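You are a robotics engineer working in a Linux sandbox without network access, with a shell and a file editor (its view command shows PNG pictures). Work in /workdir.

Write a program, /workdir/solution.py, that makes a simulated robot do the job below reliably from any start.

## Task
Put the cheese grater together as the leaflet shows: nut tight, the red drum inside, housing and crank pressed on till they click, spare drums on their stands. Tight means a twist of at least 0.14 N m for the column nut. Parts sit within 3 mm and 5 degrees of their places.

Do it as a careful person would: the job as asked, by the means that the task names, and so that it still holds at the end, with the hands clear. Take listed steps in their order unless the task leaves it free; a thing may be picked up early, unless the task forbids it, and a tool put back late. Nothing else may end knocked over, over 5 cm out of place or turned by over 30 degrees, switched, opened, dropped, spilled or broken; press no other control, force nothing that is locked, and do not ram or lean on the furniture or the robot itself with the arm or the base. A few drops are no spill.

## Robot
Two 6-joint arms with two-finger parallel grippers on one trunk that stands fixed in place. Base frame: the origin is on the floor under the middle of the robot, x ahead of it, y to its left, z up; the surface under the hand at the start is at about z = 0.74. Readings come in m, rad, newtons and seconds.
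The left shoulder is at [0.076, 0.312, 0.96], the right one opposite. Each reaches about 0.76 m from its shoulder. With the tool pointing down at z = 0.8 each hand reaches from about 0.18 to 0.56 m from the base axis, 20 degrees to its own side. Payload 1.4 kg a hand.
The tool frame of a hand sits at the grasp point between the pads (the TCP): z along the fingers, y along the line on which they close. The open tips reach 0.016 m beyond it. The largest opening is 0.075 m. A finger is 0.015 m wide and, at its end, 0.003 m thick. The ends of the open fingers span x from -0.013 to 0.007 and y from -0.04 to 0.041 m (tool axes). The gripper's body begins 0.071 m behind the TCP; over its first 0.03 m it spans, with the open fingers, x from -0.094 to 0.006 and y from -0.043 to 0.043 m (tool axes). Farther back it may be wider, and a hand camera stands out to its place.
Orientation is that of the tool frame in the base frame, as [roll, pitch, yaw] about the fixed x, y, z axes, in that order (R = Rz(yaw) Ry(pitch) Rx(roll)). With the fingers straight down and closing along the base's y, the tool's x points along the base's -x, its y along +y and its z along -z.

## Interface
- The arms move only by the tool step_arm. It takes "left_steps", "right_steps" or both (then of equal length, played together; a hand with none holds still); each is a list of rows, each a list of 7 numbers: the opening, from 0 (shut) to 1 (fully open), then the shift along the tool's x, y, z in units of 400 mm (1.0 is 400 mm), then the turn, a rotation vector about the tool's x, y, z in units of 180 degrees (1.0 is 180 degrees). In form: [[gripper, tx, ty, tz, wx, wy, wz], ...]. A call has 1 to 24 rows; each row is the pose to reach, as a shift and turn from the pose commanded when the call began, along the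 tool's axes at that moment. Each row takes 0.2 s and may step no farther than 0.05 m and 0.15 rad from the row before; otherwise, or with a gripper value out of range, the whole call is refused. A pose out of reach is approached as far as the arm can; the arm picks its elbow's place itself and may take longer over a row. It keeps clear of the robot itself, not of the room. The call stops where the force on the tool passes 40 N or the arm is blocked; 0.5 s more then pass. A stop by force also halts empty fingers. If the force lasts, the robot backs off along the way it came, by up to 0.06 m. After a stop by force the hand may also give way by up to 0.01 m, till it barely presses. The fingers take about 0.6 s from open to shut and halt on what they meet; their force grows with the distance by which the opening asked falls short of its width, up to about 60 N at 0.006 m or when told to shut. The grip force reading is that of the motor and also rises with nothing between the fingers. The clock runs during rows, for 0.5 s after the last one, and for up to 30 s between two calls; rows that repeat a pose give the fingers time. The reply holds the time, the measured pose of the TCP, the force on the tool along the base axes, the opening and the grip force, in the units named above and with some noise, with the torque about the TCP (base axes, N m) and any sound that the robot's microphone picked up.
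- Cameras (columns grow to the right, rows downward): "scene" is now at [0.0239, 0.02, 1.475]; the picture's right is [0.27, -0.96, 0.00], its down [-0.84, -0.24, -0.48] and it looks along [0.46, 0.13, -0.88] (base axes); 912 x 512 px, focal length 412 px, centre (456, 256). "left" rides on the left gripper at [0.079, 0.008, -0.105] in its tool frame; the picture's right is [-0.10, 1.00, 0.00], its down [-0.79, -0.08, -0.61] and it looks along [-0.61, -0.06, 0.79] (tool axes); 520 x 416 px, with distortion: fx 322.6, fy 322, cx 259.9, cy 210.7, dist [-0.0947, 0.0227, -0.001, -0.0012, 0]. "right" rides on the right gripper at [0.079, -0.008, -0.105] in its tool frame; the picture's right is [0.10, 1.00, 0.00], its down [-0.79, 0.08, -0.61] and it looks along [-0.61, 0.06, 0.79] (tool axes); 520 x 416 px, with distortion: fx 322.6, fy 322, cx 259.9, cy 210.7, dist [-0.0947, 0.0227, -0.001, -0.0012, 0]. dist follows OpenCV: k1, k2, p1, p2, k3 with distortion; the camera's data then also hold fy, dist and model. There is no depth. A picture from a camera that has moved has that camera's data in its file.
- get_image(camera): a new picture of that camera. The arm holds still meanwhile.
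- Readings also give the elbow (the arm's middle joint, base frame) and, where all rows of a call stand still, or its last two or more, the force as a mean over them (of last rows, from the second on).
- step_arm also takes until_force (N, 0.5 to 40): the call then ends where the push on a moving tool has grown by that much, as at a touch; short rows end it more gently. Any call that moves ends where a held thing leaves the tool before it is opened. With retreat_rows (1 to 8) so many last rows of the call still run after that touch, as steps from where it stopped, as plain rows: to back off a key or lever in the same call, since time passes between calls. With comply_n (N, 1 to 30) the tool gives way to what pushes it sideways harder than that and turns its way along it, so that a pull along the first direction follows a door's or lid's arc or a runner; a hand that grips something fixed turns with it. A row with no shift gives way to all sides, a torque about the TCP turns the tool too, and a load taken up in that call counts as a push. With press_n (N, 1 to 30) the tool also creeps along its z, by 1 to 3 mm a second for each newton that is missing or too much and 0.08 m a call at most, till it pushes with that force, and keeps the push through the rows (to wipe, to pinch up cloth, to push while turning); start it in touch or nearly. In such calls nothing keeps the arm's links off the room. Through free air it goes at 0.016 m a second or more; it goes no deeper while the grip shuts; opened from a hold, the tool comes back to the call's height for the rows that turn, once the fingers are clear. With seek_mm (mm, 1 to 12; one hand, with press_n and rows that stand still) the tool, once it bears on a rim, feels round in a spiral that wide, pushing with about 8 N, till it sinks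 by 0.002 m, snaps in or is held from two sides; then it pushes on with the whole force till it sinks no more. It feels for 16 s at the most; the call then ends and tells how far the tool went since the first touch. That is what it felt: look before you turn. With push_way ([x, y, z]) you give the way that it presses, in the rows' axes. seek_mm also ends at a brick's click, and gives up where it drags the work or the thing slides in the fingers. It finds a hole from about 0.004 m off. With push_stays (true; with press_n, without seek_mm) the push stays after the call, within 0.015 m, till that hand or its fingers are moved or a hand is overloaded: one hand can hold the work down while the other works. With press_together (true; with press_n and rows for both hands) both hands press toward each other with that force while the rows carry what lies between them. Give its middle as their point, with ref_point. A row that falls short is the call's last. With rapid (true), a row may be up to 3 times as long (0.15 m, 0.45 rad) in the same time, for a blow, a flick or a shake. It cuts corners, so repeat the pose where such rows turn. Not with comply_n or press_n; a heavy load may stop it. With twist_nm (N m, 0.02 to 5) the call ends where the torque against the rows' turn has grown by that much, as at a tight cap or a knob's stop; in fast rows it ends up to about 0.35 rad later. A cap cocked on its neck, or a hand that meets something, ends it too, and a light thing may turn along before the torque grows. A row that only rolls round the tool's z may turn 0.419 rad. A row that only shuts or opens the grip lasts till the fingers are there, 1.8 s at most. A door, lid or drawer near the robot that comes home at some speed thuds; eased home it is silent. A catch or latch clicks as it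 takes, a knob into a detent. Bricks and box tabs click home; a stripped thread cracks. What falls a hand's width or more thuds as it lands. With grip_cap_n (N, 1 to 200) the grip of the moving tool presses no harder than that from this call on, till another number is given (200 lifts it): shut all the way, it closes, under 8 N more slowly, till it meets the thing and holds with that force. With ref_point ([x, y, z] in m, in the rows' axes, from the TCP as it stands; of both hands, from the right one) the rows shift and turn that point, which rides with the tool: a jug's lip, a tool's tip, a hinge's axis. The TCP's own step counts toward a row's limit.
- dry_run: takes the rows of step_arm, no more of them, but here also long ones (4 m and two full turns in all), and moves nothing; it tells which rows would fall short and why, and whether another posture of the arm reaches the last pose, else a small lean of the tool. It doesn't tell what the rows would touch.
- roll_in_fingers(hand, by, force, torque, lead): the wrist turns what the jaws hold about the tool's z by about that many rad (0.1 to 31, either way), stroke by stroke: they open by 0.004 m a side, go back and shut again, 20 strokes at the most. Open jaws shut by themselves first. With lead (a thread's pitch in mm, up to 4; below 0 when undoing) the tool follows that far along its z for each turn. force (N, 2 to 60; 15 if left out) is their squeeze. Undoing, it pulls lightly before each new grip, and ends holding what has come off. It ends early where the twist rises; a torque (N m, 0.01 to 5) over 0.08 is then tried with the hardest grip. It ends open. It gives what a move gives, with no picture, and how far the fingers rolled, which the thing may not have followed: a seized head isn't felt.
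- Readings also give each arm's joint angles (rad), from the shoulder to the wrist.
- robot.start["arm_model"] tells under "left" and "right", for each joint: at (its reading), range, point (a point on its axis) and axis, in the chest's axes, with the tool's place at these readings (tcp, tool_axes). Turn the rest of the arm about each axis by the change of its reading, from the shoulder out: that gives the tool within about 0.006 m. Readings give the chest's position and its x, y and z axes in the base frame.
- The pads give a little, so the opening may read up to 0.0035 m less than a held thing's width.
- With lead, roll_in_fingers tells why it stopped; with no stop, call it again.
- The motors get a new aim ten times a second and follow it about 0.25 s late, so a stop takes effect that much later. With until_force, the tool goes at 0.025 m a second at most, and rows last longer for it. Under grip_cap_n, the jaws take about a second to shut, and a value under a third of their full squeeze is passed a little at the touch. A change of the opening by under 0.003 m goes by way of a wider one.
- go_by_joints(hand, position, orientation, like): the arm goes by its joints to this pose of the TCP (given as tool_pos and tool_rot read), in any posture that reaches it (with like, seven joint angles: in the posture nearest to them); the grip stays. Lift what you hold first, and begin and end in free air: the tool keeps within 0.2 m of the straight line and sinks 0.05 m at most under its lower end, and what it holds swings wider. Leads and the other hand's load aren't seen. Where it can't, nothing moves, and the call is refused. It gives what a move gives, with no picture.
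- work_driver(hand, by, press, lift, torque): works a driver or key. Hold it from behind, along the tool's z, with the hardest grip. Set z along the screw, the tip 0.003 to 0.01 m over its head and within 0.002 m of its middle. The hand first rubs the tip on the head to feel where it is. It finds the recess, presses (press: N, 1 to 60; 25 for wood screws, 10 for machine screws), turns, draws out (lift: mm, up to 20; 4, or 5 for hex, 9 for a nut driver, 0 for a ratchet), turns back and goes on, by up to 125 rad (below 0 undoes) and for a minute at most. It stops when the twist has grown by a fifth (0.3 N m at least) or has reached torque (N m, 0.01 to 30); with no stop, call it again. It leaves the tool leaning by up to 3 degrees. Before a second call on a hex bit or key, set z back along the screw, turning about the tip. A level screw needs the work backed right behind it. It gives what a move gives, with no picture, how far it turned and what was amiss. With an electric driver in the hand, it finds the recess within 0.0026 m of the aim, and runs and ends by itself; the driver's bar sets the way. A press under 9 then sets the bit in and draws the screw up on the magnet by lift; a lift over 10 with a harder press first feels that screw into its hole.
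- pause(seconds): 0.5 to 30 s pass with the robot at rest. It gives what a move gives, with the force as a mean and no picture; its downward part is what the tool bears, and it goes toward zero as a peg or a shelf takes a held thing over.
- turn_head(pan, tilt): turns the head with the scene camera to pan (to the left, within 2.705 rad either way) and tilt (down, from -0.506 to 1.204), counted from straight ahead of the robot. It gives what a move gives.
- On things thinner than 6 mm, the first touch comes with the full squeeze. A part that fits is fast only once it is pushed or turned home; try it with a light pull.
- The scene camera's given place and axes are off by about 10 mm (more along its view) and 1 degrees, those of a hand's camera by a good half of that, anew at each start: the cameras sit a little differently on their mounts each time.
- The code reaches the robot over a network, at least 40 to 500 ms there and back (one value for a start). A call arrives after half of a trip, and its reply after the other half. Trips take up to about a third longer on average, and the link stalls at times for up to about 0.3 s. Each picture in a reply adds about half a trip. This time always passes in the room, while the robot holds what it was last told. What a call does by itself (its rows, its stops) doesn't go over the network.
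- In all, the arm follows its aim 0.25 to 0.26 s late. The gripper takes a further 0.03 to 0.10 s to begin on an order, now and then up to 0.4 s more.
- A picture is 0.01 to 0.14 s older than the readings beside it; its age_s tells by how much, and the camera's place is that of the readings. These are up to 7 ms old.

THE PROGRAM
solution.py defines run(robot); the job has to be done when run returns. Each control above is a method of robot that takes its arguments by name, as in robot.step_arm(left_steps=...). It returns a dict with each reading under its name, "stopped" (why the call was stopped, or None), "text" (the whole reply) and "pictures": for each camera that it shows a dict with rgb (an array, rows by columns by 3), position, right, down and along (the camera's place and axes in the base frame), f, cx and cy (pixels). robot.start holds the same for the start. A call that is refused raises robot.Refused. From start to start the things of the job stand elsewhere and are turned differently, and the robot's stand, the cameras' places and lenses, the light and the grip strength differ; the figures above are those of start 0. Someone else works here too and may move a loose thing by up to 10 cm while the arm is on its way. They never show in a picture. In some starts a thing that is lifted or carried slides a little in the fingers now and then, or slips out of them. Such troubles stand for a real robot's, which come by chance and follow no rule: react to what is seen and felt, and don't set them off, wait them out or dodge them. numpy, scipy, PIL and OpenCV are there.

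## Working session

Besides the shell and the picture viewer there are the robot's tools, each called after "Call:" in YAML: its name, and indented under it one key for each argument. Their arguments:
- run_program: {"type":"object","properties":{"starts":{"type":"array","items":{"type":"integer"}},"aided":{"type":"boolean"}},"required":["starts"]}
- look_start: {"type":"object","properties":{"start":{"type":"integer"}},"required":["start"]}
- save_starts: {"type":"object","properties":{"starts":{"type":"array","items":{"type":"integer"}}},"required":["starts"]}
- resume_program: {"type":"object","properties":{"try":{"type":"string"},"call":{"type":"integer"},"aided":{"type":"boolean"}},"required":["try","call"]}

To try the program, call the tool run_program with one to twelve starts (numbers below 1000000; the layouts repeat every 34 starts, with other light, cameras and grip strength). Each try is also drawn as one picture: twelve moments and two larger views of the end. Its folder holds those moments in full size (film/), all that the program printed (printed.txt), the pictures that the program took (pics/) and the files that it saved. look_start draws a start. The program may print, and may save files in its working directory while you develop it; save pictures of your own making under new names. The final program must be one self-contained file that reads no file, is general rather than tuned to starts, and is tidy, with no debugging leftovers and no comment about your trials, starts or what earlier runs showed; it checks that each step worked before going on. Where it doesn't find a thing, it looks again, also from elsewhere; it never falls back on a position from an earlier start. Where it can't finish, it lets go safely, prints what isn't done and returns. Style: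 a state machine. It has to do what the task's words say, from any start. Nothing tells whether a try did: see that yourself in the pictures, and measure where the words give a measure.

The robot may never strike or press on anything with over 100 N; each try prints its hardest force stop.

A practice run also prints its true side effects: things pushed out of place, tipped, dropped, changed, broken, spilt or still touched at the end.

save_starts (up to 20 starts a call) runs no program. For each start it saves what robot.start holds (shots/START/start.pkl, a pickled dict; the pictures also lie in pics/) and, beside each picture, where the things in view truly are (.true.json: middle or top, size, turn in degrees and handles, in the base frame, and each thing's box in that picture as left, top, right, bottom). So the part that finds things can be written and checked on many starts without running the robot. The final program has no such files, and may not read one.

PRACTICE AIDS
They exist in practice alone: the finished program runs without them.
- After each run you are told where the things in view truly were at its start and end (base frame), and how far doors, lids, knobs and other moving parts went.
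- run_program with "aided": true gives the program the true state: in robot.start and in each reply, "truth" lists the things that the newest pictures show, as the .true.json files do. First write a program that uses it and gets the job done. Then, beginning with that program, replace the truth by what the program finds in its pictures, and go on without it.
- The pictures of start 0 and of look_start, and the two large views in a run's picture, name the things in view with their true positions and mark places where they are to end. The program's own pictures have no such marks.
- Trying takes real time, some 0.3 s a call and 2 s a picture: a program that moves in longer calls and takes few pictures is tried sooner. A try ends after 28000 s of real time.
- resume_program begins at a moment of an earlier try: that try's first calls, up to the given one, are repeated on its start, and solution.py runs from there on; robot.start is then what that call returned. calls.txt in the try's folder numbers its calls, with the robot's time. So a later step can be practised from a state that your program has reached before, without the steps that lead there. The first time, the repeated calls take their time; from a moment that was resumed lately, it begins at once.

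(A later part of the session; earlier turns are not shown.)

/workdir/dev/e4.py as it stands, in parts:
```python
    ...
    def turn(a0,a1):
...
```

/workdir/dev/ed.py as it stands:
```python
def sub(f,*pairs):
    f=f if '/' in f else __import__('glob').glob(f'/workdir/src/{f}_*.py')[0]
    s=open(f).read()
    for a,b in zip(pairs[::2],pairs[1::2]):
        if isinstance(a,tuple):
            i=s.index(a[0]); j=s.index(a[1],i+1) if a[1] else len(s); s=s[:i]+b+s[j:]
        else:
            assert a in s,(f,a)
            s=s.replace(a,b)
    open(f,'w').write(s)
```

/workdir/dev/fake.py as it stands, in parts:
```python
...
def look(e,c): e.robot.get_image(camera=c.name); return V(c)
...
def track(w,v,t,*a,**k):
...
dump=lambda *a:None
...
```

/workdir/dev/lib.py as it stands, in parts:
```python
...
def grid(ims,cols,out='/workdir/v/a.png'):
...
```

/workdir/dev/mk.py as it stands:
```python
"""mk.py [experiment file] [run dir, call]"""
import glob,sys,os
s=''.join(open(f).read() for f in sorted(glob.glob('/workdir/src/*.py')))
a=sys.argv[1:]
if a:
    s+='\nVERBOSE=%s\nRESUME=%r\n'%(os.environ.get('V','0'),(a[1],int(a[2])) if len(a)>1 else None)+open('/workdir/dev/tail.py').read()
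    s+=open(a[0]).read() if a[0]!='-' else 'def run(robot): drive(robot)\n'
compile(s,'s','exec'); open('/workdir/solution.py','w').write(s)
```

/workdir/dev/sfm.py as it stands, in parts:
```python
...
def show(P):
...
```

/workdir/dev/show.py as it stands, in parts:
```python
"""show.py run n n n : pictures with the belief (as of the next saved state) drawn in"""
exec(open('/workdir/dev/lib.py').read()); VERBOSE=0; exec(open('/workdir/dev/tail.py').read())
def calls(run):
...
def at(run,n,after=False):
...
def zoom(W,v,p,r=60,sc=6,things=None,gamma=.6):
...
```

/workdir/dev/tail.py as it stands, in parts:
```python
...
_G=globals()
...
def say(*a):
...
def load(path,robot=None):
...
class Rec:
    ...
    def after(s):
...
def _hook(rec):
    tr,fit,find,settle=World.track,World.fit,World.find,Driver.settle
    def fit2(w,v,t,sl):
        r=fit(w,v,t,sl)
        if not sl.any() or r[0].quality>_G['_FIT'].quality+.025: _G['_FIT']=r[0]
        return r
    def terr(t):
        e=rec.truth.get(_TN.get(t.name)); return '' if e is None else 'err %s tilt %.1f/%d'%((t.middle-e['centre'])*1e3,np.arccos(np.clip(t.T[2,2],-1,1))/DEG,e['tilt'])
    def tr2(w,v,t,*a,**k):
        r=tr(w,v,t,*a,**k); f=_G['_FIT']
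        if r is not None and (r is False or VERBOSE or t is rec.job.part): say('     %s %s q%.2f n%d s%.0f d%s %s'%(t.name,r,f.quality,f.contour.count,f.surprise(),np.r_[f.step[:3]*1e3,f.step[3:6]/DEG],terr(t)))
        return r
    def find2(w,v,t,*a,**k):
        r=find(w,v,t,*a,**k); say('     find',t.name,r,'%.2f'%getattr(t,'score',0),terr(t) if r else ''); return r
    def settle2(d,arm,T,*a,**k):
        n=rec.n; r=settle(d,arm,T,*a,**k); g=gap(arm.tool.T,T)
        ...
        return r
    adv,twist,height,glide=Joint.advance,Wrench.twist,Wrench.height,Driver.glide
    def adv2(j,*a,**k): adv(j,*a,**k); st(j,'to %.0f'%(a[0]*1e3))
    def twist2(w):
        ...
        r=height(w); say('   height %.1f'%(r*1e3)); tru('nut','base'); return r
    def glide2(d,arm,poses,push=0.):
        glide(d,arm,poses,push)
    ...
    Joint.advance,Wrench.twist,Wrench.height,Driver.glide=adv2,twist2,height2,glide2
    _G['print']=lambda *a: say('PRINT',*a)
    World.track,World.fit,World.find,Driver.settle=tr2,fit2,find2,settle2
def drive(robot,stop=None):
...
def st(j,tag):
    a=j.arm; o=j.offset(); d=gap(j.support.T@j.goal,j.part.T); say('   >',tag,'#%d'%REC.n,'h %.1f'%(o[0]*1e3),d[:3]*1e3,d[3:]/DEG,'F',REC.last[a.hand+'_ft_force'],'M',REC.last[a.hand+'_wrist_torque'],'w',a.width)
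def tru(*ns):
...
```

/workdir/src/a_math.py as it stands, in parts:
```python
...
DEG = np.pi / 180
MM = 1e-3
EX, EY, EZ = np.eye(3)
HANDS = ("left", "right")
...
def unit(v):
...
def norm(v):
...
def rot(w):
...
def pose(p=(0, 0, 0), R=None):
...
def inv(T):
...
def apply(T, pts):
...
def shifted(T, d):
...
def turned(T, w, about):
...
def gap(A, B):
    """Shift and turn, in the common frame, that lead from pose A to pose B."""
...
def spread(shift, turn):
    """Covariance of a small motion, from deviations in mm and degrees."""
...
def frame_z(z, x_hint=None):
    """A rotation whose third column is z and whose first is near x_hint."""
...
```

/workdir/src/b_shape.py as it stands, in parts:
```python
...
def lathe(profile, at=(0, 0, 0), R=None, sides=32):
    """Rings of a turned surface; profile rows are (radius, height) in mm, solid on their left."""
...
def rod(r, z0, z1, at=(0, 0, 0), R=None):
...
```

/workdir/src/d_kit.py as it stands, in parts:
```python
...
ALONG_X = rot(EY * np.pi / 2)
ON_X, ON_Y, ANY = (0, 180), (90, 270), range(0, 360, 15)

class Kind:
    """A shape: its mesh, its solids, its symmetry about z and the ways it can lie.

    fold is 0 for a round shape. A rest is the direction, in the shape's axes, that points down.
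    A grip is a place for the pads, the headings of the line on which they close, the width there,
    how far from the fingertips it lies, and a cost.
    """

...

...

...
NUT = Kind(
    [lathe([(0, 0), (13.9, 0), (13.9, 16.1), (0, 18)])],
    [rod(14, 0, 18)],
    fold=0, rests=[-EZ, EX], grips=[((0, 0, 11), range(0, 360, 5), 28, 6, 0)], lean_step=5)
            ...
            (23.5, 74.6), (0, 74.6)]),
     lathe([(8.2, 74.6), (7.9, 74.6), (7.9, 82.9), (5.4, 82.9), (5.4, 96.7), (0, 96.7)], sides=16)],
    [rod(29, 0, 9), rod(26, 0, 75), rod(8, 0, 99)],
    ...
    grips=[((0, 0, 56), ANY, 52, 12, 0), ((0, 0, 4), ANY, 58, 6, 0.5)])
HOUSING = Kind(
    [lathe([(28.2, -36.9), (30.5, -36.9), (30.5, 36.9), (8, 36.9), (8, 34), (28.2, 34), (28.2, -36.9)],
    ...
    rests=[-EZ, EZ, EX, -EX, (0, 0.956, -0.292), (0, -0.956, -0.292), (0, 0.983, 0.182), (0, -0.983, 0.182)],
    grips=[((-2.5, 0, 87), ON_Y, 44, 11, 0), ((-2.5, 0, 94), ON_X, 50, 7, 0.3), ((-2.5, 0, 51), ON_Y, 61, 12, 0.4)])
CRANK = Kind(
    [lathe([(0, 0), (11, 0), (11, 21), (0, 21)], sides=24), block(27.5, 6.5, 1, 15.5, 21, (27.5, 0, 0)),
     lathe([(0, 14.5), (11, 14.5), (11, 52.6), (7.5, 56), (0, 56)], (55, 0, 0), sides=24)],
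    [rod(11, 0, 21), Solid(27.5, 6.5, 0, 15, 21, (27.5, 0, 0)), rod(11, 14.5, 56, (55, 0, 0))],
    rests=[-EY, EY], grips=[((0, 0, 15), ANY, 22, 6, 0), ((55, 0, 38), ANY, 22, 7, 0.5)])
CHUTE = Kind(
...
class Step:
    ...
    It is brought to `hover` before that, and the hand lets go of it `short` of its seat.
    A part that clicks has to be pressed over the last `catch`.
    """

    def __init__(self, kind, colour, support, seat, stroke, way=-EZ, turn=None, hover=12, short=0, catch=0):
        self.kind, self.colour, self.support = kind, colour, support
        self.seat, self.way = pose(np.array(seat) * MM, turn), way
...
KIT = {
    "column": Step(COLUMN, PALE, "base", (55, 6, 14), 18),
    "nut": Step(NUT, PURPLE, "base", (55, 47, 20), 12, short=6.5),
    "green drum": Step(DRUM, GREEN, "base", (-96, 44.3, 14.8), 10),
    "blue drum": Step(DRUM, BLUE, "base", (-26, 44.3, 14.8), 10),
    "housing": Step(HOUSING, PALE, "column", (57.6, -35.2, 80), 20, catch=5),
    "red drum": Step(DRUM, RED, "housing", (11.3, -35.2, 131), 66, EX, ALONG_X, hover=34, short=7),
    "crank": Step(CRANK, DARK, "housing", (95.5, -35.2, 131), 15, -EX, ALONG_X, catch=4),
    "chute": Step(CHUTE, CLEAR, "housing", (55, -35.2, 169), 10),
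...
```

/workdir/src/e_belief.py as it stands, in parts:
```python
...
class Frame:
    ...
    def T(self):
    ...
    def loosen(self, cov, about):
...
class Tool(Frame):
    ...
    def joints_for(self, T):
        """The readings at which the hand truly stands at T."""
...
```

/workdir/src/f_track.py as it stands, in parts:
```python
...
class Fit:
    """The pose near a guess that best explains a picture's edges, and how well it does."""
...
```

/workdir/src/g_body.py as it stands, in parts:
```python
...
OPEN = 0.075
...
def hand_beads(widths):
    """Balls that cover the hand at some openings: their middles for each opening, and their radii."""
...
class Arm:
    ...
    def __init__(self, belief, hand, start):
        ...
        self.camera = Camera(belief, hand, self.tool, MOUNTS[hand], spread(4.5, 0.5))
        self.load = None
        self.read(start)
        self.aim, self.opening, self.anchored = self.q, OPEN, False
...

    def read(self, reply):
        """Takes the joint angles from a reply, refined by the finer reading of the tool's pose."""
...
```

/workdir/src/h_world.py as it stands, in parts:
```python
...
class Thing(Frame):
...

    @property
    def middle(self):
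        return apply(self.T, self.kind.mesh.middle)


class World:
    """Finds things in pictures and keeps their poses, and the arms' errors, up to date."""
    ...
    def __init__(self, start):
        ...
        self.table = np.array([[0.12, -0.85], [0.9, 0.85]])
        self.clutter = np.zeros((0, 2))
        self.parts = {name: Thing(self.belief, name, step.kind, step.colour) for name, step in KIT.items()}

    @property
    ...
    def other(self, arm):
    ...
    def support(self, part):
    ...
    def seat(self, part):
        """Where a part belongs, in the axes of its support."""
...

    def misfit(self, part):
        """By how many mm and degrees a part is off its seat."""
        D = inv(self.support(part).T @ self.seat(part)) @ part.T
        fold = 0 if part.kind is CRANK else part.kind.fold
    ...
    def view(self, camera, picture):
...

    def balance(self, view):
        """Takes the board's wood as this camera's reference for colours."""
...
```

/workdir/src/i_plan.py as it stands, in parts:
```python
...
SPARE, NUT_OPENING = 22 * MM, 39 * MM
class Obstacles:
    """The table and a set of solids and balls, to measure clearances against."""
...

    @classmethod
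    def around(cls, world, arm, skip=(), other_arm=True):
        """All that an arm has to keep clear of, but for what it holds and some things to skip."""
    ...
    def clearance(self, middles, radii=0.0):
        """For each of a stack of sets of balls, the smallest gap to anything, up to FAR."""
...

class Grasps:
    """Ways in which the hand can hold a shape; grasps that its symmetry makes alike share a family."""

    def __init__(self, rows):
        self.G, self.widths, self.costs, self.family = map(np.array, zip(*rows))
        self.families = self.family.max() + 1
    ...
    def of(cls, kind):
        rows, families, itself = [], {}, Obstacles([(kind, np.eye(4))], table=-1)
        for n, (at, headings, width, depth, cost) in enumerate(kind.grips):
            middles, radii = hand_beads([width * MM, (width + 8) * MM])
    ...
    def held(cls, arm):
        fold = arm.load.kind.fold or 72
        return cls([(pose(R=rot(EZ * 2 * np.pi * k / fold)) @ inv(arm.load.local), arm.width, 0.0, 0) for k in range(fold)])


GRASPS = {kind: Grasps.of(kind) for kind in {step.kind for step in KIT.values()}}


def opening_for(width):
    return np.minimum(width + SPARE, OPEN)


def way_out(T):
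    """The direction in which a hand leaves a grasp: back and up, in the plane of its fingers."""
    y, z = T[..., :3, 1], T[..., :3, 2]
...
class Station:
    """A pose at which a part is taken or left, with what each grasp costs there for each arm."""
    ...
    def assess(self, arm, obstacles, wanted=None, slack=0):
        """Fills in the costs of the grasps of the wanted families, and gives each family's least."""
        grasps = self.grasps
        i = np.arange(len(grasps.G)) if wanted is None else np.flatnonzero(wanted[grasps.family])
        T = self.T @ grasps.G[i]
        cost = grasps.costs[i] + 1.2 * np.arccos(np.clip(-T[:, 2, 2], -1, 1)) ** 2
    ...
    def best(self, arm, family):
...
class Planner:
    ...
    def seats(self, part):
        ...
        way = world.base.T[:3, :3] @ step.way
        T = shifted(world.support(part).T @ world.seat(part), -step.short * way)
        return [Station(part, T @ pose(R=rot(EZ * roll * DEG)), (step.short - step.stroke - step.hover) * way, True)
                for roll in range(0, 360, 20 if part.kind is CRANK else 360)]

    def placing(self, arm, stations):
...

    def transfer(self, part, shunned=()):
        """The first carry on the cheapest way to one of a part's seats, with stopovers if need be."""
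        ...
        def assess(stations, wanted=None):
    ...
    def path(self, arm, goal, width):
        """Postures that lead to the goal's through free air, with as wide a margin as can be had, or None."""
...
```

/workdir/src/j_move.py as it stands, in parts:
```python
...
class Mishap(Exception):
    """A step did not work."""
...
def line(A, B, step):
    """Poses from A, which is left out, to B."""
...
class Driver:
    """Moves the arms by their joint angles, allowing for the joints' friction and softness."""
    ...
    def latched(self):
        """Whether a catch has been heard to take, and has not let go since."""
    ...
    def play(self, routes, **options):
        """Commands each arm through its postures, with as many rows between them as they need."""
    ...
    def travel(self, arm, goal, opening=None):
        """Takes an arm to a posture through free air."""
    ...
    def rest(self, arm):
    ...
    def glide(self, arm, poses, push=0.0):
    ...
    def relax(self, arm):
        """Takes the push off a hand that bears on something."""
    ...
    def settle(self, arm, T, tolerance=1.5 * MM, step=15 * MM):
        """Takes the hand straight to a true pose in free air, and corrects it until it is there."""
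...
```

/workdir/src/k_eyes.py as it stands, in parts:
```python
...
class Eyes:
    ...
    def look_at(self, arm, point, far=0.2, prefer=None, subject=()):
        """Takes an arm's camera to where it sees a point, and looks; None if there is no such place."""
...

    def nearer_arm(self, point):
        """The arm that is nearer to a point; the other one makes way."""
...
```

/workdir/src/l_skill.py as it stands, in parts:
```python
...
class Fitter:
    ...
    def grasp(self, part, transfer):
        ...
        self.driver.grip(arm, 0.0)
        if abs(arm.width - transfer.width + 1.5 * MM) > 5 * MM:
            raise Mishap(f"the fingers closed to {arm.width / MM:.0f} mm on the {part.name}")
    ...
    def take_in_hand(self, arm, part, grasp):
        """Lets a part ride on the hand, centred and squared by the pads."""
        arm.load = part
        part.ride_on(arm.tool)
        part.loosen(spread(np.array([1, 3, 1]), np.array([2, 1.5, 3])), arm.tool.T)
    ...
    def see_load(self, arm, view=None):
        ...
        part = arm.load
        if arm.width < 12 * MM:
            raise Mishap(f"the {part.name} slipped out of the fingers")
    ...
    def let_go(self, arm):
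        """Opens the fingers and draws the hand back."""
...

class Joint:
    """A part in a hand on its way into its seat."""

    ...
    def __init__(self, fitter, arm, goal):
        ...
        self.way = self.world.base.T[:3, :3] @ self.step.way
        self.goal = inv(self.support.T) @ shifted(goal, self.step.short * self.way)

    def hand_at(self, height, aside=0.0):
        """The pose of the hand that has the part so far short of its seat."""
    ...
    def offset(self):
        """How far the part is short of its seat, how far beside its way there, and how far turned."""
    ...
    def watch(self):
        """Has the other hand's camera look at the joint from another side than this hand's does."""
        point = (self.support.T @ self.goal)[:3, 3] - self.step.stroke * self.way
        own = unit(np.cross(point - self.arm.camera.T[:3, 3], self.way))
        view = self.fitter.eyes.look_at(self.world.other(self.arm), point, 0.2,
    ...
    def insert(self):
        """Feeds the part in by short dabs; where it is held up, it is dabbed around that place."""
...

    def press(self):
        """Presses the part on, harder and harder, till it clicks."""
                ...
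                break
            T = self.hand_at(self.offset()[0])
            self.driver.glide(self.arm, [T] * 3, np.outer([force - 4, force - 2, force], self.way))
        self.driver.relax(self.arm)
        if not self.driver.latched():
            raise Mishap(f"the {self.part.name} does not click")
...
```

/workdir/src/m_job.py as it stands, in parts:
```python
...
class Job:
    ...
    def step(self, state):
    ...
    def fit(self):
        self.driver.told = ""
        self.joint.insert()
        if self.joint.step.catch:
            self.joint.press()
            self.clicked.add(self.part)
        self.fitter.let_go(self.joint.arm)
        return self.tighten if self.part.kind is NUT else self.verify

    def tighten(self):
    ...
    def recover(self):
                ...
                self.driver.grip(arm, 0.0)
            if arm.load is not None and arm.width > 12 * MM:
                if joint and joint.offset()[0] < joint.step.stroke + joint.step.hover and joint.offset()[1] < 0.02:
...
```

View /workdir/v/a.png

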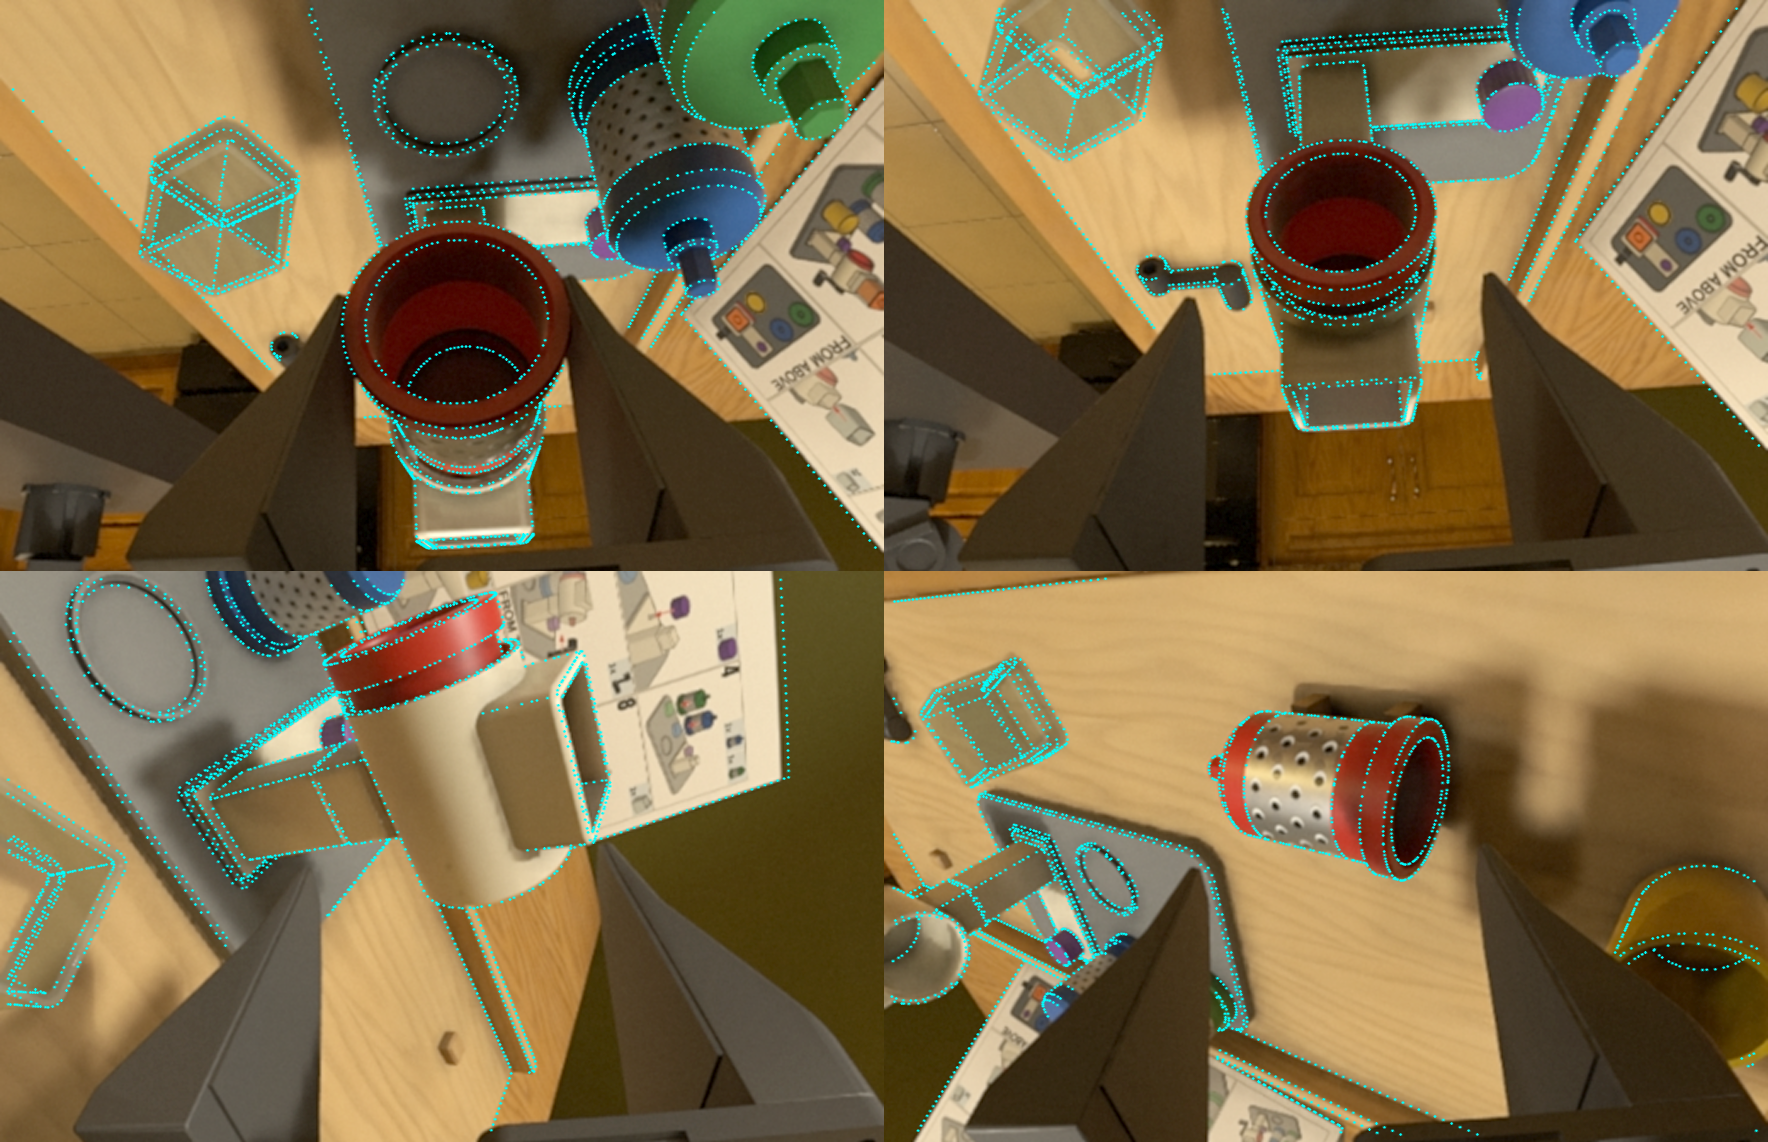

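```bash
cd /workdir && python3 - <<'E'
import sys,re; sys.path.insert(0,'dev')
from ed import sub
sub('d','''class Kind:
''','''class Grip:
    """A place for the pads, the headings of the line on which they close, and the width there.

    depth is how far from the fingertips the place lies; headings count about the z of `axes`.
    """

    def __init__(self, at, headings, width, depth, cost=0.0, axes=None):
        self.T, self.headings = pose(np.array(at) * MM, axes), headings
        self.width, self.depth, self.cost = width * MM, depth * MM, cost

    def hand(self, heading, lean, flip):
        R = rot(EZ * (heading - 90) * DEG) @ rot(EY * (180 - lean) * DEG) @ rot(EZ * np.pi * flip)
        return self.T @ pose(R=R) @ pose([0.2 * self.depth, 0, self.depth - 16 * MM])


class Kind:
''','''    A grip is a place for the pads, the headings of the line on which they close, the width there,
    how far from the fingertips it lies, and a cost.
''','',
'grips=[((0, 0, 15), ANY, 22, 6, 0), ((55, 0, 38), ANY, 22, 7, 0.5)])','''
    grips=[((25, 0, 18.2), ON_X, 5.5, 5, 0, ALONG_X), ((55, 0, 38), ANY, 22, 7, 3.5)])''','EY], \n','EY],\n')
f='src/d_kit.py'; s=open(f).read()
s=re.sub(r'\(\((-?[\d.]+, -?[\d.]+, [\d.]+)\), (ON_|ANY|range)',r'Grip((\1), \2',s); s=re.sub(r'(Grip\(\([^)]*\), (?:\w+|range\([^)]*\)), [\d.]+, \d+), 0\)',r'\1)',s)
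s=s.replace('7, 0.3), Grip((-2.5','7, 0.3),\n           Grip((-2.5'); open(f,'w').write(s)
sub('i',('''        for n, (at, headings''','''    @classmethod
    def held'''),'''        for grip in kind.grips:
            middles, radii = hand_beads([grip.width, grip.width + 8 * MM])
            for heading, lean, flip in product(grip.headings, range(0, 181, kind.lean_step), (0, 1)):
                G = grip.hand(heading, lean, flip)
                alike = (grip, lean, flip, heading % (360 // kind.fold) if kind.fold else 0)
                shut, closing = itself.clearance(apply(G, middles), np.where(radii > 0.01, radii, 0))
                if shut > -0.6 * MM and closing > 3 * MM:
                    rows.append((G, grip.width, grip.cost, families.setdefault(alike, len(families))))
        return cls(rows)

    @classmethod
    def on_rim(cls):
        """Poses in which the half-open fingers bear on the rim of a drum's open end."""
        grip, rows = Grip((0, 0, 0), ANY, 26, 3), []
        for heading, lean, flip in product(grip.headings, range(100, 181, 10), (0, 1)):
            G = grip.hand(heading, lean, flip)
            beads = apply(G, hand_beads(opening_for(grip.width))[0][0])
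            foremost = beads[np.linalg.norm(beads[:, :2], axis=1) < 30 * MM, 2].max()
            rows.append((shifted(G, -foremost * EZ), grip.width, (180 - lean) / 60, 0))
        return cls(rows)

''','''GRASPS = {kind: Grasps.of(kind) for kind in {step.kind for step in KIT.values()}}


def opening_for(width):
    return np.minimum(width + SPARE, OPEN)
''','''GRASPS = {kind: Grasps.of(kind) for kind in {step.kind for step in KIT.values()}}
''','''class Grasps:
''','''def opening_for(width):
    return np.minimum(width + np.minimum(width + 5 * MM, SPARE), OPEN)


class Grasps:
''','''    def transfer(self, part''','''    def bearing(self, arm, drum):
        """The best pose, in a drum's axes, in which a hand can push it home."""
        station = Station(drum, drum.T, -0.02 * drum.T[:3, 2])
        station.grasps = Grasps.on_rim()
        least = station.assess(arm, Obstacles.around(self.world, arm, [drum]), slack=1)[0]
        return station.grasps.G[station.best(arm, 0)] if np.isfinite(least) else None

    def transfer(self, part''')
sub('g','self.load = None\n','self.load, self.load_width = None, 0.0\n','''    def read(self''','''    @property
    def holding(self):
        return self.load is not None and self.width > 0.5 * self.load_width

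    def read(self''')
sub('l','arm.load = part\n','arm.load, arm.load_width = part, arm.width\n','if arm.width < 12 * MM:','if not arm.holding:',
'if abs(arm.width - transfer.width + 1.5 * MM) > 5 * MM:','if not max(transfer.width - 6.5 * MM, 0.4 * transfer.width) < arm.width < transfer.width + 3.5 * MM:',
'''class Joint:
''','''class Prop:
    """A hand whose fingertips bear on the rim of the drum in the housing."""

    OPENING = 48 * MM

    def __init__(self, fitter, arm):
        self.fitter, self.driver, self.world, self.arm = fitter, fitter.driver, fitter.world, arm
        self.drum = self.world.parts["red drum"]
        self.bearing = fitter.planner.bearing(arm, self.drum)
        if self.bearing is None:
            raise Mishap(f"the {arm.hand} hand has no room behind the drum")

    def hand_at(self, away):
        return self.drum.T @ shifted(self.bearing, -away * EZ)

    def bring(self):
        self.driver.travel(self.arm, self.arm.tool.joints_for(self.hand_at(20 * MM)), self.OPENING)
        self.world.track(self.fitter.eyes.look(self.arm.camera), self.drum)
        self.driver.settle(self.arm, self.hand_at(6 * MM), 2 * MM, 5 * MM)

    def aims(self, forces):
        """Commands that push the drum towards its seat with each of some forces in turn."""
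        way = self.drum.T[:3, 2]
        short = gap(self.drum.T, self.world.home(self.drum))[:3] @ way
        return self.driver.aims(self.arm, [self.hand_at(-short)] * len(forces), np.outer(forces, way))

    def push(self, force):
        self.driver.play({self.arm: list(np.linspace(self.arm.aim, self.aims([force])[0], 8)[1:])})

    def leave(self):
        self.driver.glide(self.arm, line(self.arm.tool.T, self.hand_at(25 * MM), 8 * MM))


class Joint:
''')
sub('m','arm.load is not None and arm.width > 12 * MM','arm.holding',
'''        return self.tighten if self.part.kind is NUT else self.verify
''','''        return {"nut": self.tighten, "red drum": self.push_home}.get(self.part.name, self.verify)

    def push_home(self):
        prop = Prop(self.fitter, self.transfer.arm)
        prop.bring()
        prop.push(1.5 + self.mishaps)
        prop.leave()
        self.part.loosen(spread(np.array([0.5, 0.5, 1.5]), 0.5), self.part.T)
        self.part.local = shifted(self.part.T, gap(self.part.T, self.world.home(self.part))[:3])
        return self.verify
''')
sub('h','''    def misfit(self''','''    def home(self, part):
        return self.support(part).T @ self.seat(part)

    def misfit(self''','inv(self.support(part).T @ self.seat(part)) @ part.T','inv(self.home(part)) @ part.T')
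sub('i','shifted(world.support(part).T @ world.seat(part),','shifted(world.home(part),')
E
grep -n 'Grip(' src/d_kit.py | cut -c1-130 | tail -9; python3 dev/t12.py '[4,20,0]' | grep -o 'cra[^|]*'; python3 dev/mk.py -; (OMP_NUM_THREADS=1 timeout 300 python3 dev/fake.py '[4]' & OMP_NUM_THREADS=1 timeout 300 python3 dev/fake.py '[20,29]'; wait); grep -A3 'plan crank' /tmp/f/20/o.txt
cat > dev/e6.py <<'E'
def run(robot):
    j=drive(robot,lambda j,s:True); s=j.push_home
    for k in range(4):
        say('==',s.__name__,REC.n); s=j.step(s); say(j.world.misfit(j.world.parts['red drum'])); tru('red drum','base')
    dump((j,s.__name__),'s%03d.pkl'%REC.n); say('STATE',REC.n,s.__name__)
    W=j.world; L,R=W.arms; c=W.parts['crank']; d=W.parts['red drum']
    for p,w,sub in ((c.T[:3,3],unit(c.T[:3,2]-.3*EZ),[c]),(c.T[:3,3],unit(c.T[:3,2]-1.*EZ),[c]),(apply(d.T,[0,0,.095]),unit(-d.T[:3,2]-.2*EZ),[d]),(apply(d.T,[0,0,.095]),unit(-.2*d.T[:3,2]-EZ+EX),[d])):
        v=j.eyes.look_at(R,p,.13,lambda s:12*np.linalg.norm(s-w,axis=1),sub)
        if v: W.track(v,c)
    REC.after()
E
python3 dev/mk.py dev/e6.py 020_start20 214
```

```text
78:    grips=[Grip((0, -41, 52), ON_X, 34, 14), Grip((0, -41, 52), ON_Y, 30, 14)])
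82:    fold=0, rests=[-EZ, EX], grips=[Grip((0, 0, 11), range(0, 360, 5), 28, 6)], lean_step=5)
89:    grips=[Grip((0, 0, 56), ANY, 52, 12), Grip((0, 0, 4), ANY, 58, 6, 0.5)])
98:    grips=[Grip((-2.5, 0, 87), ON_Y, 44, 11), Grip((-2.5, 0, 94), ON_X, 50, 7, 0.3),
99:           Grip((-2.5, 0, 51), ON_Y, 61, 12, 0.4)])
105:    grips=[Grip((25, 0, 18.2), ON_X, 5.5, 5, 0, ALONG_X), Grip((55, 0, 38), ANY, 22, 7, 3.5)])
111:    grips=[Grip((0, 0, 40), ON_X, 51, 12), Grip((0, 0, 40), ON_Y, 45, 12)])
117:    grips=[Grip((0, 0, 76), ANY, 22, 7), Grip((0, 0, 40), ON_X, 40, 10, 0.3), Grip((0, 0, 40), ON_Y, 36, 10, 0.3)])
121:    fold=0, rests=[-EZ, EZ, (1, 0, -0.088)], grips=[Grip((0, 0, 45), ANY, 57, 11)])
cra l10>10(6.5) l0>10(0.9) 
cra r0>10(0.8) 
cra r0>50(1.6) 
20 t=446 calls 242 cpu 17 [] []
4 t=515 calls 269 cpu 32 [] []
29 t=499 calls 270 cpu 18 [] []
== #164 t=311 real=11 cpu=14 plan crank
   plan right tilt 0 at [24.  11.  18.2] w 0.0055 seat True cost 0.8
== #164 t=311 real=12 cpu=16 pick crank
  #166 pic right
```

Call:
resume_program:
  try: "020_start20"
  call: 214
  aided: true

```text
start 20: the program ran to its end; ended at 539 s after 19 calls; force stops 0; side effects: none; picture: runs/021_start20/film.png
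truly, at the start (base frame, m): grater column middle [0.426, -0.228, 0.795], turned -104.0 degrees; coarse drum middle [0.307, 0.182, 0.784], turned 81.0 degrees; fine drum middle [0.513, 0.165, 0.802], turned 136.0 degrees; medium drum middle [0.52, 0.291, 0.802], turned 96.0 degrees; feed chute middle [0.304, -0.057, 0.779], turned -156.0 degrees; food pusher middle [0.264, 0.385, 0.793], turned -52.0 degrees; catch cup middle [0.349, 0.332, 0.778], turned -74.0 degrees; column nut middle [0.453, -0.415, 0.761], turned 82.0 degrees; grater housing middle [0.258, -0.374, 0.801], turned 54.0 degrees; grater crank middle [0.3, -0.266, 0.763], turned 0.0 degrees; grater board middle [0.397, -0.038, 0.759], turned -90.0 degrees; grater base middle [0.452, -0.038, 0.768], turned -90.0 degrees; green napkin middle [0.349, 0.633, 0.76], its own corners [[0.371, 0.618, 0.74], [0.333, 0.513, 0.741], [0.396, 0.593, 0.751], [0.332, 0.777, 0.741]], 18% lying open; grater leaflet middle [0.714, -0.066, 0.873], turned -96.0 degrees; red striped towel middle [0.605, 0.582, 0.759], its own corners [[0.579, 0.669, 0.753], [0.514, 0.549, 0.741], [0.592, 0.473, 0.742], [0.778, 0.622, 0.742]], 31% lying open
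truly, at the end (base frame, m): grater column middle [0.457, -0.093, 0.809], turned -90.0 degrees; coarse drum middle [0.416, -0.098, 0.883], turned -1.0 degrees; fine drum middle [0.497, 0.058, 0.816], turned -22.0 degrees; medium drum middle [0.495, -0.011, 0.816], turned 83.0 degrees; feed chute middle [0.304, -0.057, 0.779], turned -157.0 degrees; food pusher middle [0.264, 0.385, 0.793], turned -52.0 degrees; catch cup middle [0.349, 0.332, 0.778], turned -74.0 degrees; column nut middle [0.498, -0.093, 0.781], turned 174.0 degrees; grater housing middle [0.416, -0.095, 0.881], turned -90.0 degrees; grater crank middle [0.299, -0.266, 0.763], turned 0.0 degrees; grater board middle [0.397, -0.038, 0.759], turned -90.0 degrees; grater base middle [0.451, -0.038, 0.768], turned -90.0 degrees; green napkin middle [0.349, 0.633, 0.76], its own corners [[0.371, 0.618, 0.74], [0.333, 0.513, 0.741], [0.396, 0.593, 0.751], [0.332, 0.777, 0.741]], 18% lying open; grater leaflet middle [0.714, -0.066, 0.873], turned -96.0 degrees
```

```bash
cd /workdir; cut -c1-150 $(ls -d runs/* | tail -1)/o.txt | tail -50; tail -3 runs/020_start20/calls.txt | cut -c1-100
```

```text
== #214 t=502 real=0 cpu=3 verify red drum
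== push_home 214
  #216 pic left
     red drum True q0.79 n213 s5 d[ 2.1 -2.2 -1.3 -1.4 -1.3 -0.8] err [-4.2 -3.   0.7] tilt 89.9/90
(0.983737135992754, np.float64(1.1657696035231342))
   truth red drum [0.416, -0.091, 0.883] -1.0 90
   truth base [0.451, -0.038, 0.768] -90.0 0
== verify 219
  #220 pic left
     red drum True q0.79 n204 s13 d[-0.1 -1.9  1.7 -0.4  0.1 -0.7] err [-4.4 -1.9  1.3] tilt 89.8/90
(1.2499979542649868, np.float64(1.0476035617034551))
   truth red drum [0.416, -0.098, 0.883] -1.0 90
   truth base [0.451, -0.038, 0.768] -90.0 0
== choose 220
  #221 pic scene
     crank True q0.83 n61 s0 d[-0.  -0.  -0.1 -0.  -0.   0. ] err [-5.9 -1.6 -0.9] tilt 89.2/90
(1.235673683817365, np.float64(0.9903697313834647))
   truth red drum [0.416, -0.098, 0.883] -1.0 90
   truth base [0.451, -0.038, 0.768] -90.0 0
== inspect 221
  #224 pic right
     crank True q0.65 n262 s0 d[ 0.  -0.   0.  -0.  -0.1 -0. ] err [-5.   1.1 -0.8] tilt 89.8/90
     find crank True 1.16 err [-5.   1.1 -0.8] tilt 89.8/90
(1.236567293220807, np.float64(0.9825896192317762))
   truth red drum [0.416, -0.098, 0.883] -1.0 90
   truth base [0.451, -0.038, 0.768] -90.0 0
STATE 224 plan
  #226 pic right
     crank True q0.80 n183 s14 d[-0.8  1.6  2.4 -0.2 -0.1  1.5] err [-5.2 -0.5  0.3] tilt 89.8/90
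  #228 pic right
     crank True q0.78 n182 s4 d[ 0.3 -0.3  0.7 -0.1  0.1 -0. ] err [-5.  -0.4 -0. ] tilt 89.7/90
  #231 pic right
  #233 pic right
217 508.6 s get_image
218 513.2 s step_arm
219 513.4 s get_image
```

```bash
cd /workdir && python3 - <<'E'
exec(open('dev/show.py').read())
ims=[]
for th in (0,1):
  for n,nm,p in ((226,'crank',[0.01,0,0]),(228,'crank',[.01,0,0]),(231,'red drum',[0,0,.09]),(233,'red drum',[0,0,.09])):
    W,v,t=at('021',n,True); P=W.parts[nm]; ims.append(zoom(W,v,apply(P.T,p),40,5,[P,W.parts['housing']] if th else [W.leaflet],.5))
grid(ims,4)
E
```

```text
(no output)
```

View /workdir/v/a.png

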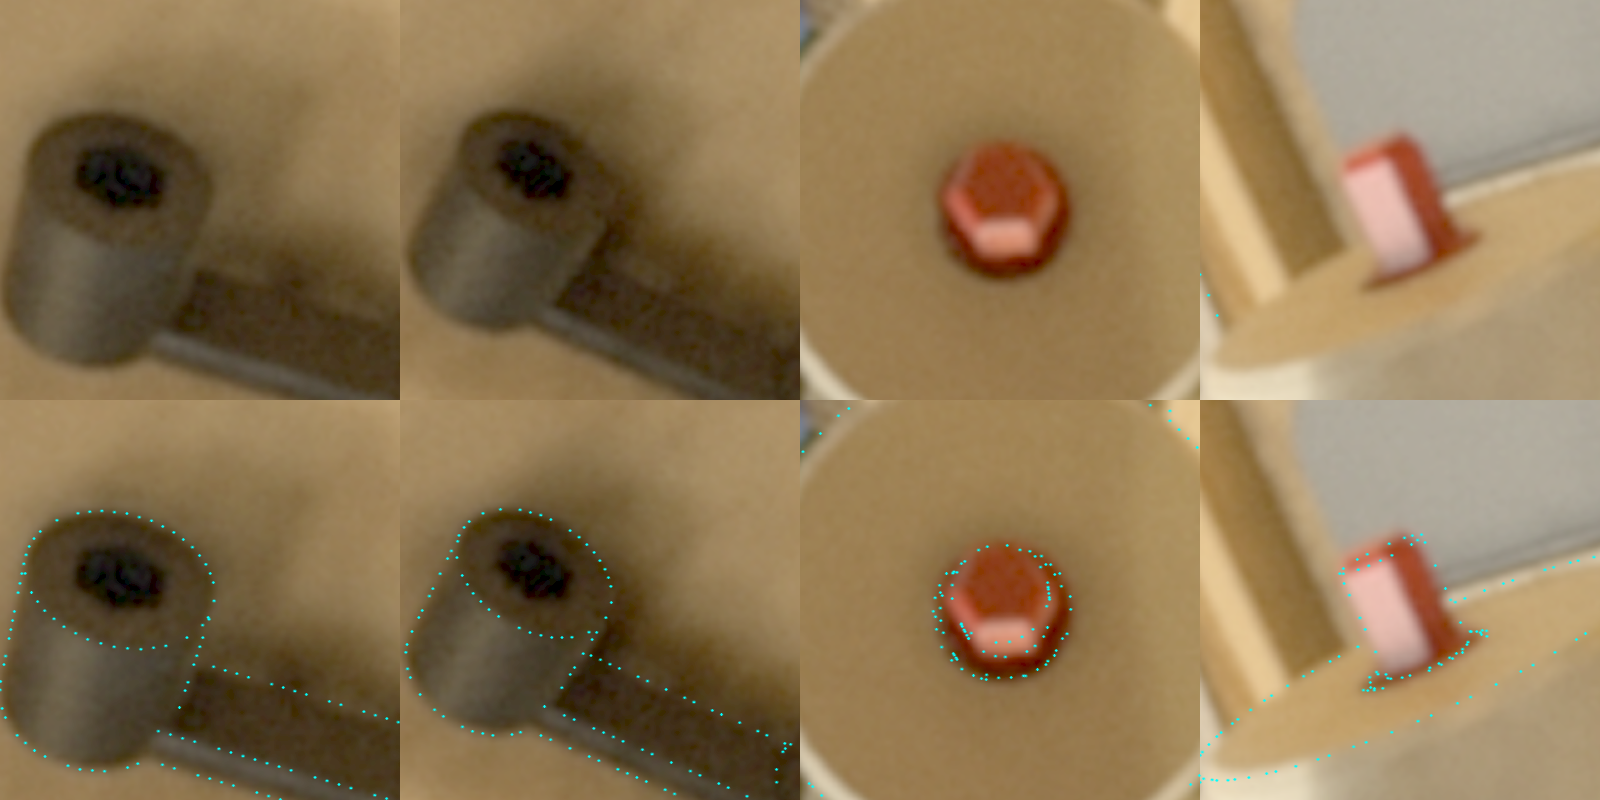

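```bash
cd /workdir && python3 - <<'E'
import sys,re; sys.path.insert(0,'dev')
from ed import sub
sub('d','(5.4, 96.7), (0, 96.7)]','(5.4, 97.6), (0, 97.6)]',
'HOUSING = Kind(','''SHAFT = Kind(
    [lathe([(5.77, 83.5), (5.77, 97.6), (0, 97.6)], R=rot(EZ * np.pi / 6), sides=6)], [rod(6, 83, 99)], spacing=0.5)
HOUSING = Kind(''',
'''    depth is how far from the fingertips the place lies; headings count about the z of `axes`.
''','''    depth is how far from the fingertips the place lies; headings count about the z of `axes`.
    A grip that is not `firm` serves to move a part on the board, but not to fit it.
''','cost=0.0, axes=None):','cost=0.0, axes=None, firm=True):','self.T, self.headings = pose(np.array(at) * MM, axes), headings','self.T, self.headings, self.firm = pose(np.array(at) * MM, axes), headings, firm',
'ANY, 22, 7, 3.5)','ANY, 22, 7, firm=False)','5.5, 5, 0, ALONG_X)','5.5, 5, axes=ALONG_X)',
'''    A part that clicks has to be pressed over the last `catch`.
''','''    A part that clicks has to be pressed over the last `catch`. Only some `hands` can fit it.
''','short=0, catch=0):\n        self.kind, self.colour, self.support = kind, colour, support','short=0, catch=0,\n                 hands=HANDS):\n        self.kind, self.colour, self.support, self.hands = kind, colour, support, hands',
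'hover=34, short=7)','hover=34, short=7, hands=["left"])','ALONG_X, catch=4)','ALONG_X, catch=4, hands=["right"])')
sub('i','self.G, self.widths, self.costs, self.family =','self.G, self.widths, self.costs, self.firm, self.family =',
'grip.cost, families','grip.cost, grip.firm, families','/ 60, 0))','/ 60, True, 0))',
'''        return cls([(pose(R=rot(EZ * 2 * np.pi * k / fold)) @ inv(arm.load.local), arm.width, 0.0, 0) for k in range(fold)])
''','''        turns = [pose(R=rot(EZ * 2 * np.pi * k / fold)) for k in range(fold)]
        return cls([(turn @ inv(arm.load.local), arm.width, 0.0, True, 0) for turn in turns])
''','''        i = np.arange(len(grasps.G)) if wanted is None else np.flatnonzero(wanted[grasps.family])
''','''        allowed = grasps.firm & (arm.hand in KIT[self.part.name].hands) | (not self.seat)
        i = np.flatnonzero(allowed if wanted is None else allowed & wanted[grasps.family])
''','''        return [Station(part, T @ pose(R=rot(EZ * roll * DEG)), (step.short - step.stroke - step.hover) * way, True)
                for roll in range(0, 360, 20 if part.kind is CRANK else 360)]
''','''        rolls = world.shaft_turn + np.arange(6) * np.pi / 3 if part.kind is CRANK else [0]
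        return [Station(part, T @ pose(R=rot(EZ * roll)), (step.short - step.stroke - step.hover) * way, True)
                for roll in rolls]
''')
sub('h','''        self.clutter = np.zeros((0, 2))
''','''        self.clutter = np.zeros((0, 2))
        self.shaft_turn = 0.0
''','''    def balance(self''','''    def shaft_vote(self, view):
        """What a view tells of the red drum's hexagon: a complex number whose angle is six times its turn."""
        drum = self.parts["red drum"]
        T = inv(view.T) @ pose(drum.T[:3, 3], frame_z(drum.T[:3, 2], self.home(drum)[:3, 0]))
        turns, screens = np.arange(12) * np.pi / 36, self.screens(view.camera, drum)
        fits = [Fit(view, SHAFT, T @ pose(R=rot(EZ * turn)), spread(0.6, 0), screens) for turn in turns]
        return np.mean([fit.quality for fit in fits] * np.exp(6j * turns))

    def balance(self''')
sub('l','''        self.goal = inv(self.support.T) @ shifted(goal, self.step.short * self.way)
''','''        self.goal = inv(self.support.T) @ shifted(goal, self.step.short * self.way)
        self.prop = None
''','''        point = (self.support.T @ self.goal)[:3, 3] - self.step.stroke * self.way
''','''        if self.prop:
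            return
        point = (self.support.T @ self.goal)[:3, 3] - self.step.stroke * self.way
''',('''            T = self.hand_at(self.offset()[0])
''','''        if not self.driver.latched():'''),'''            self.push(force + np.array([-3, -1.5, 0]))
        self.push(np.array([force - 8, 0]).clip(0))
        self.driver.relax(self.arm)
''','''    def press(self):''','''    def push(self, forces):
        """Pushes the part along its way with each of some forces in turn; a prop pushes back."""
        poses = [self.hand_at(self.offset()[0])] * len(forces)
        routes = {self.arm: self.driver.aims(self.arm, poses, np.outer(forces, self.way))}
        if self.prop:
            routes[self.prop.arm] = self.prop.aims(forces + Prop.LIGHT)
        self.driver.play(routes)

    def press(self):''','OPENING = 48 * MM','OPENING, LIGHT = 48 * MM, 1.5')
sub('m','''        self.driver.told = ""
        self.joint.insert()
        if self.joint.step.catch:
            self.joint.press()
            self.clicked.add(self.part)
        self.fitter.let_go(self.joint.arm)
''','''        joint, self.driver.told = self.joint, ""
        if self.part.kind is CRANK:
            joint.prop = Prop(self.fitter, self.world.other(joint.arm))
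            joint.prop.bring()
            joint.prop.push(Prop.LIGHT)
        joint.insert()
        if joint.step.catch:
            joint.press()
            self.clicked.add(self.part)
        self.fitter.let_go(joint.arm)
        if joint.prop:
            joint.prop.leave()
''','prop.push(1.5 + self.mishaps)','prop.push(Prop.LIGHT + self.mishaps)')
sub('/workdir/dev/tail.py','Wrench.height,Driver.glide','Wrench.height,Joint.push',('    def glide2(','    Joint.advance,'),'''    def glide2(j,f):
        glide(j,f); st(j,'push %.0f'%f[-1])
''',"'w',a.width)","'w',a.width,*([] if not getattr(j,'prop',None) else ['P',gap(j.prop.hand_at(0),j.prop.arm.tool.T)[:3]*1e3,REC.last[j.prop.arm.hand+'_ft_force']]))","'M',REC.last[a.hand+'_wrist_torque'],","")
E
python3 - <<'E'
exec(open('/workdir/dev/show.py').read())
for n in (231,233):
    W,v,t=at('021',n,True); z=W.shaft_vote(v); print(abs(z),np.angle(z)/6/DEG)
E
```

```text
0.030243399935423822 -1.3456119868855543
0.06291085397413293 -7.4145073028852995
```

```bash
cd /workdir && python3 - <<'E'
import sys,re; sys.path.insert(0,'dev')
from ed import sub
sub('k','''    def nearer_arm(self''','''    def read_shaft(self):
        """Looks at the red drum's shaft from two sides to see how its hexagon is turned."""
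        world, votes = self.world, 0
        drum, (left, right) = world.parts["red drum"], world.arms
        self.driver.rest(left)
        for side in (-EZ, unit(EX - 0.5 * EZ)):
            wanted = unit(0.7 * side - drum.T[:3, 2])
            view = self.look_at(right, apply(drum.T, SHAFT.mesh.middle), 0.13,
                                lambda sight: 8 * np.linalg.norm(sight - wanted, axis=1), [drum, world.support(drum)])
            votes += 0 if view is None else world.shaft_vote(view)
        world.shaft_turn = np.angle(votes) / 6

    def nearer_arm(self''')
sub('/workdir/dev/tail.py',"    _G['print']=","""    sv=World.shaft_vote
    def sv2(w,v):
        z=sv(w,v); say('   shaft vote %.3f %.1f'%(abs(z),np.angle(z)/6/DEG)); return z
    World.shaft_vote=sv2
    _G['print']=""")
E
cat > dev/e6.py <<'E'
def run(robot):
    def stop(j,s):
        if not hasattr(j.world,'shaft_turn'): j.eyes.read_shaft()
        return j.mishaps>=1
    drive(robot,stop)
E
python3 dev/mk.py dev/e6.py 021_start20 224
```

```text
(no output)
```

Call:
resume_program:
  try: "021_start20"
  call: 224
  aided: true

```text
start 20: the program ran to its end; ended at 633 s after 70 calls; force stops 0; side effects: gr drum is still touched; gr crank is still touched; picture: runs/022_start20/film.png
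truly, at the start (base frame, m): grater column middle [0.426, -0.228, 0.795], turned -104.0 degrees; coarse drum middle [0.307, 0.182, 0.784], turned 81.0 degrees; fine drum middle [0.513, 0.165, 0.802], turned 136.0 degrees; medium drum middle [0.52, 0.291, 0.802], turned 96.0 degrees; feed chute middle [0.304, -0.057, 0.779], turned -156.0 degrees; food pusher middle [0.264, 0.385, 0.793], turned -52.0 degrees; catch cup middle [0.349, 0.332, 0.778], turned -74.0 degrees; column nut middle [0.453, -0.415, 0.761], turned 82.0 degrees; grater housing middle [0.258, -0.374, 0.801], turned 54.0 degrees; grater crank middle [0.3, -0.266, 0.763], turned 0.0 degrees; grater board middle [0.397, -0.038, 0.759], turned -90.0 degrees; grater base middle [0.452, -0.038, 0.768], turned -90.0 degrees; green napkin middle [0.349, 0.633, 0.76], its own corners [[0.371, 0.618, 0.74], [0.333, 0.513, 0.741], [0.396, 0.593, 0.751], [0.332, 0.777, 0.741]], 18% lying open; grater leaflet middle [0.714, -0.066, 0.873], turned -96.0 degrees; red striped towel middle [0.605, 0.582, 0.759], its own corners [[0.579, 0.669, 0.753], [0.514, 0.549, 0.741], [0.592, 0.473, 0.742], [0.778, 0.622, 0.742]], 31% lying open
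truly, at the end (base frame, m): grater column middle [0.457, -0.093, 0.809], turned -90.0 degrees; coarse drum middle [0.415, -0.098, 0.883], turned -1.0 degrees; fine drum middle [0.497, 0.058, 0.816], turned -22.0 degrees; medium drum middle [0.495, -0.012, 0.816], turned 83.0 degrees; feed chute middle [0.304, -0.057, 0.779], turned -157.0 degrees; food pusher middle [0.264, 0.385, 0.793], turned -52.0 degrees; catch cup middle [0.349, 0.332, 0.778], turned -74.0 degrees; column nut middle [0.498, -0.094, 0.781], turned 175.0 degrees; grater housing middle [0.416, -0.096, 0.881], turned -90.0 degrees; grater crank middle [0.44, -0.176, 0.898], turned 0.0 degrees; grater base middle [0.451, -0.038, 0.768], turned -90.0 degrees; grater board middle [0.397, -0.038, 0.759], turned -90.0 degrees; grater leaflet middle [0.714, -0.066, 0.873], turned -96.0 degrees
```

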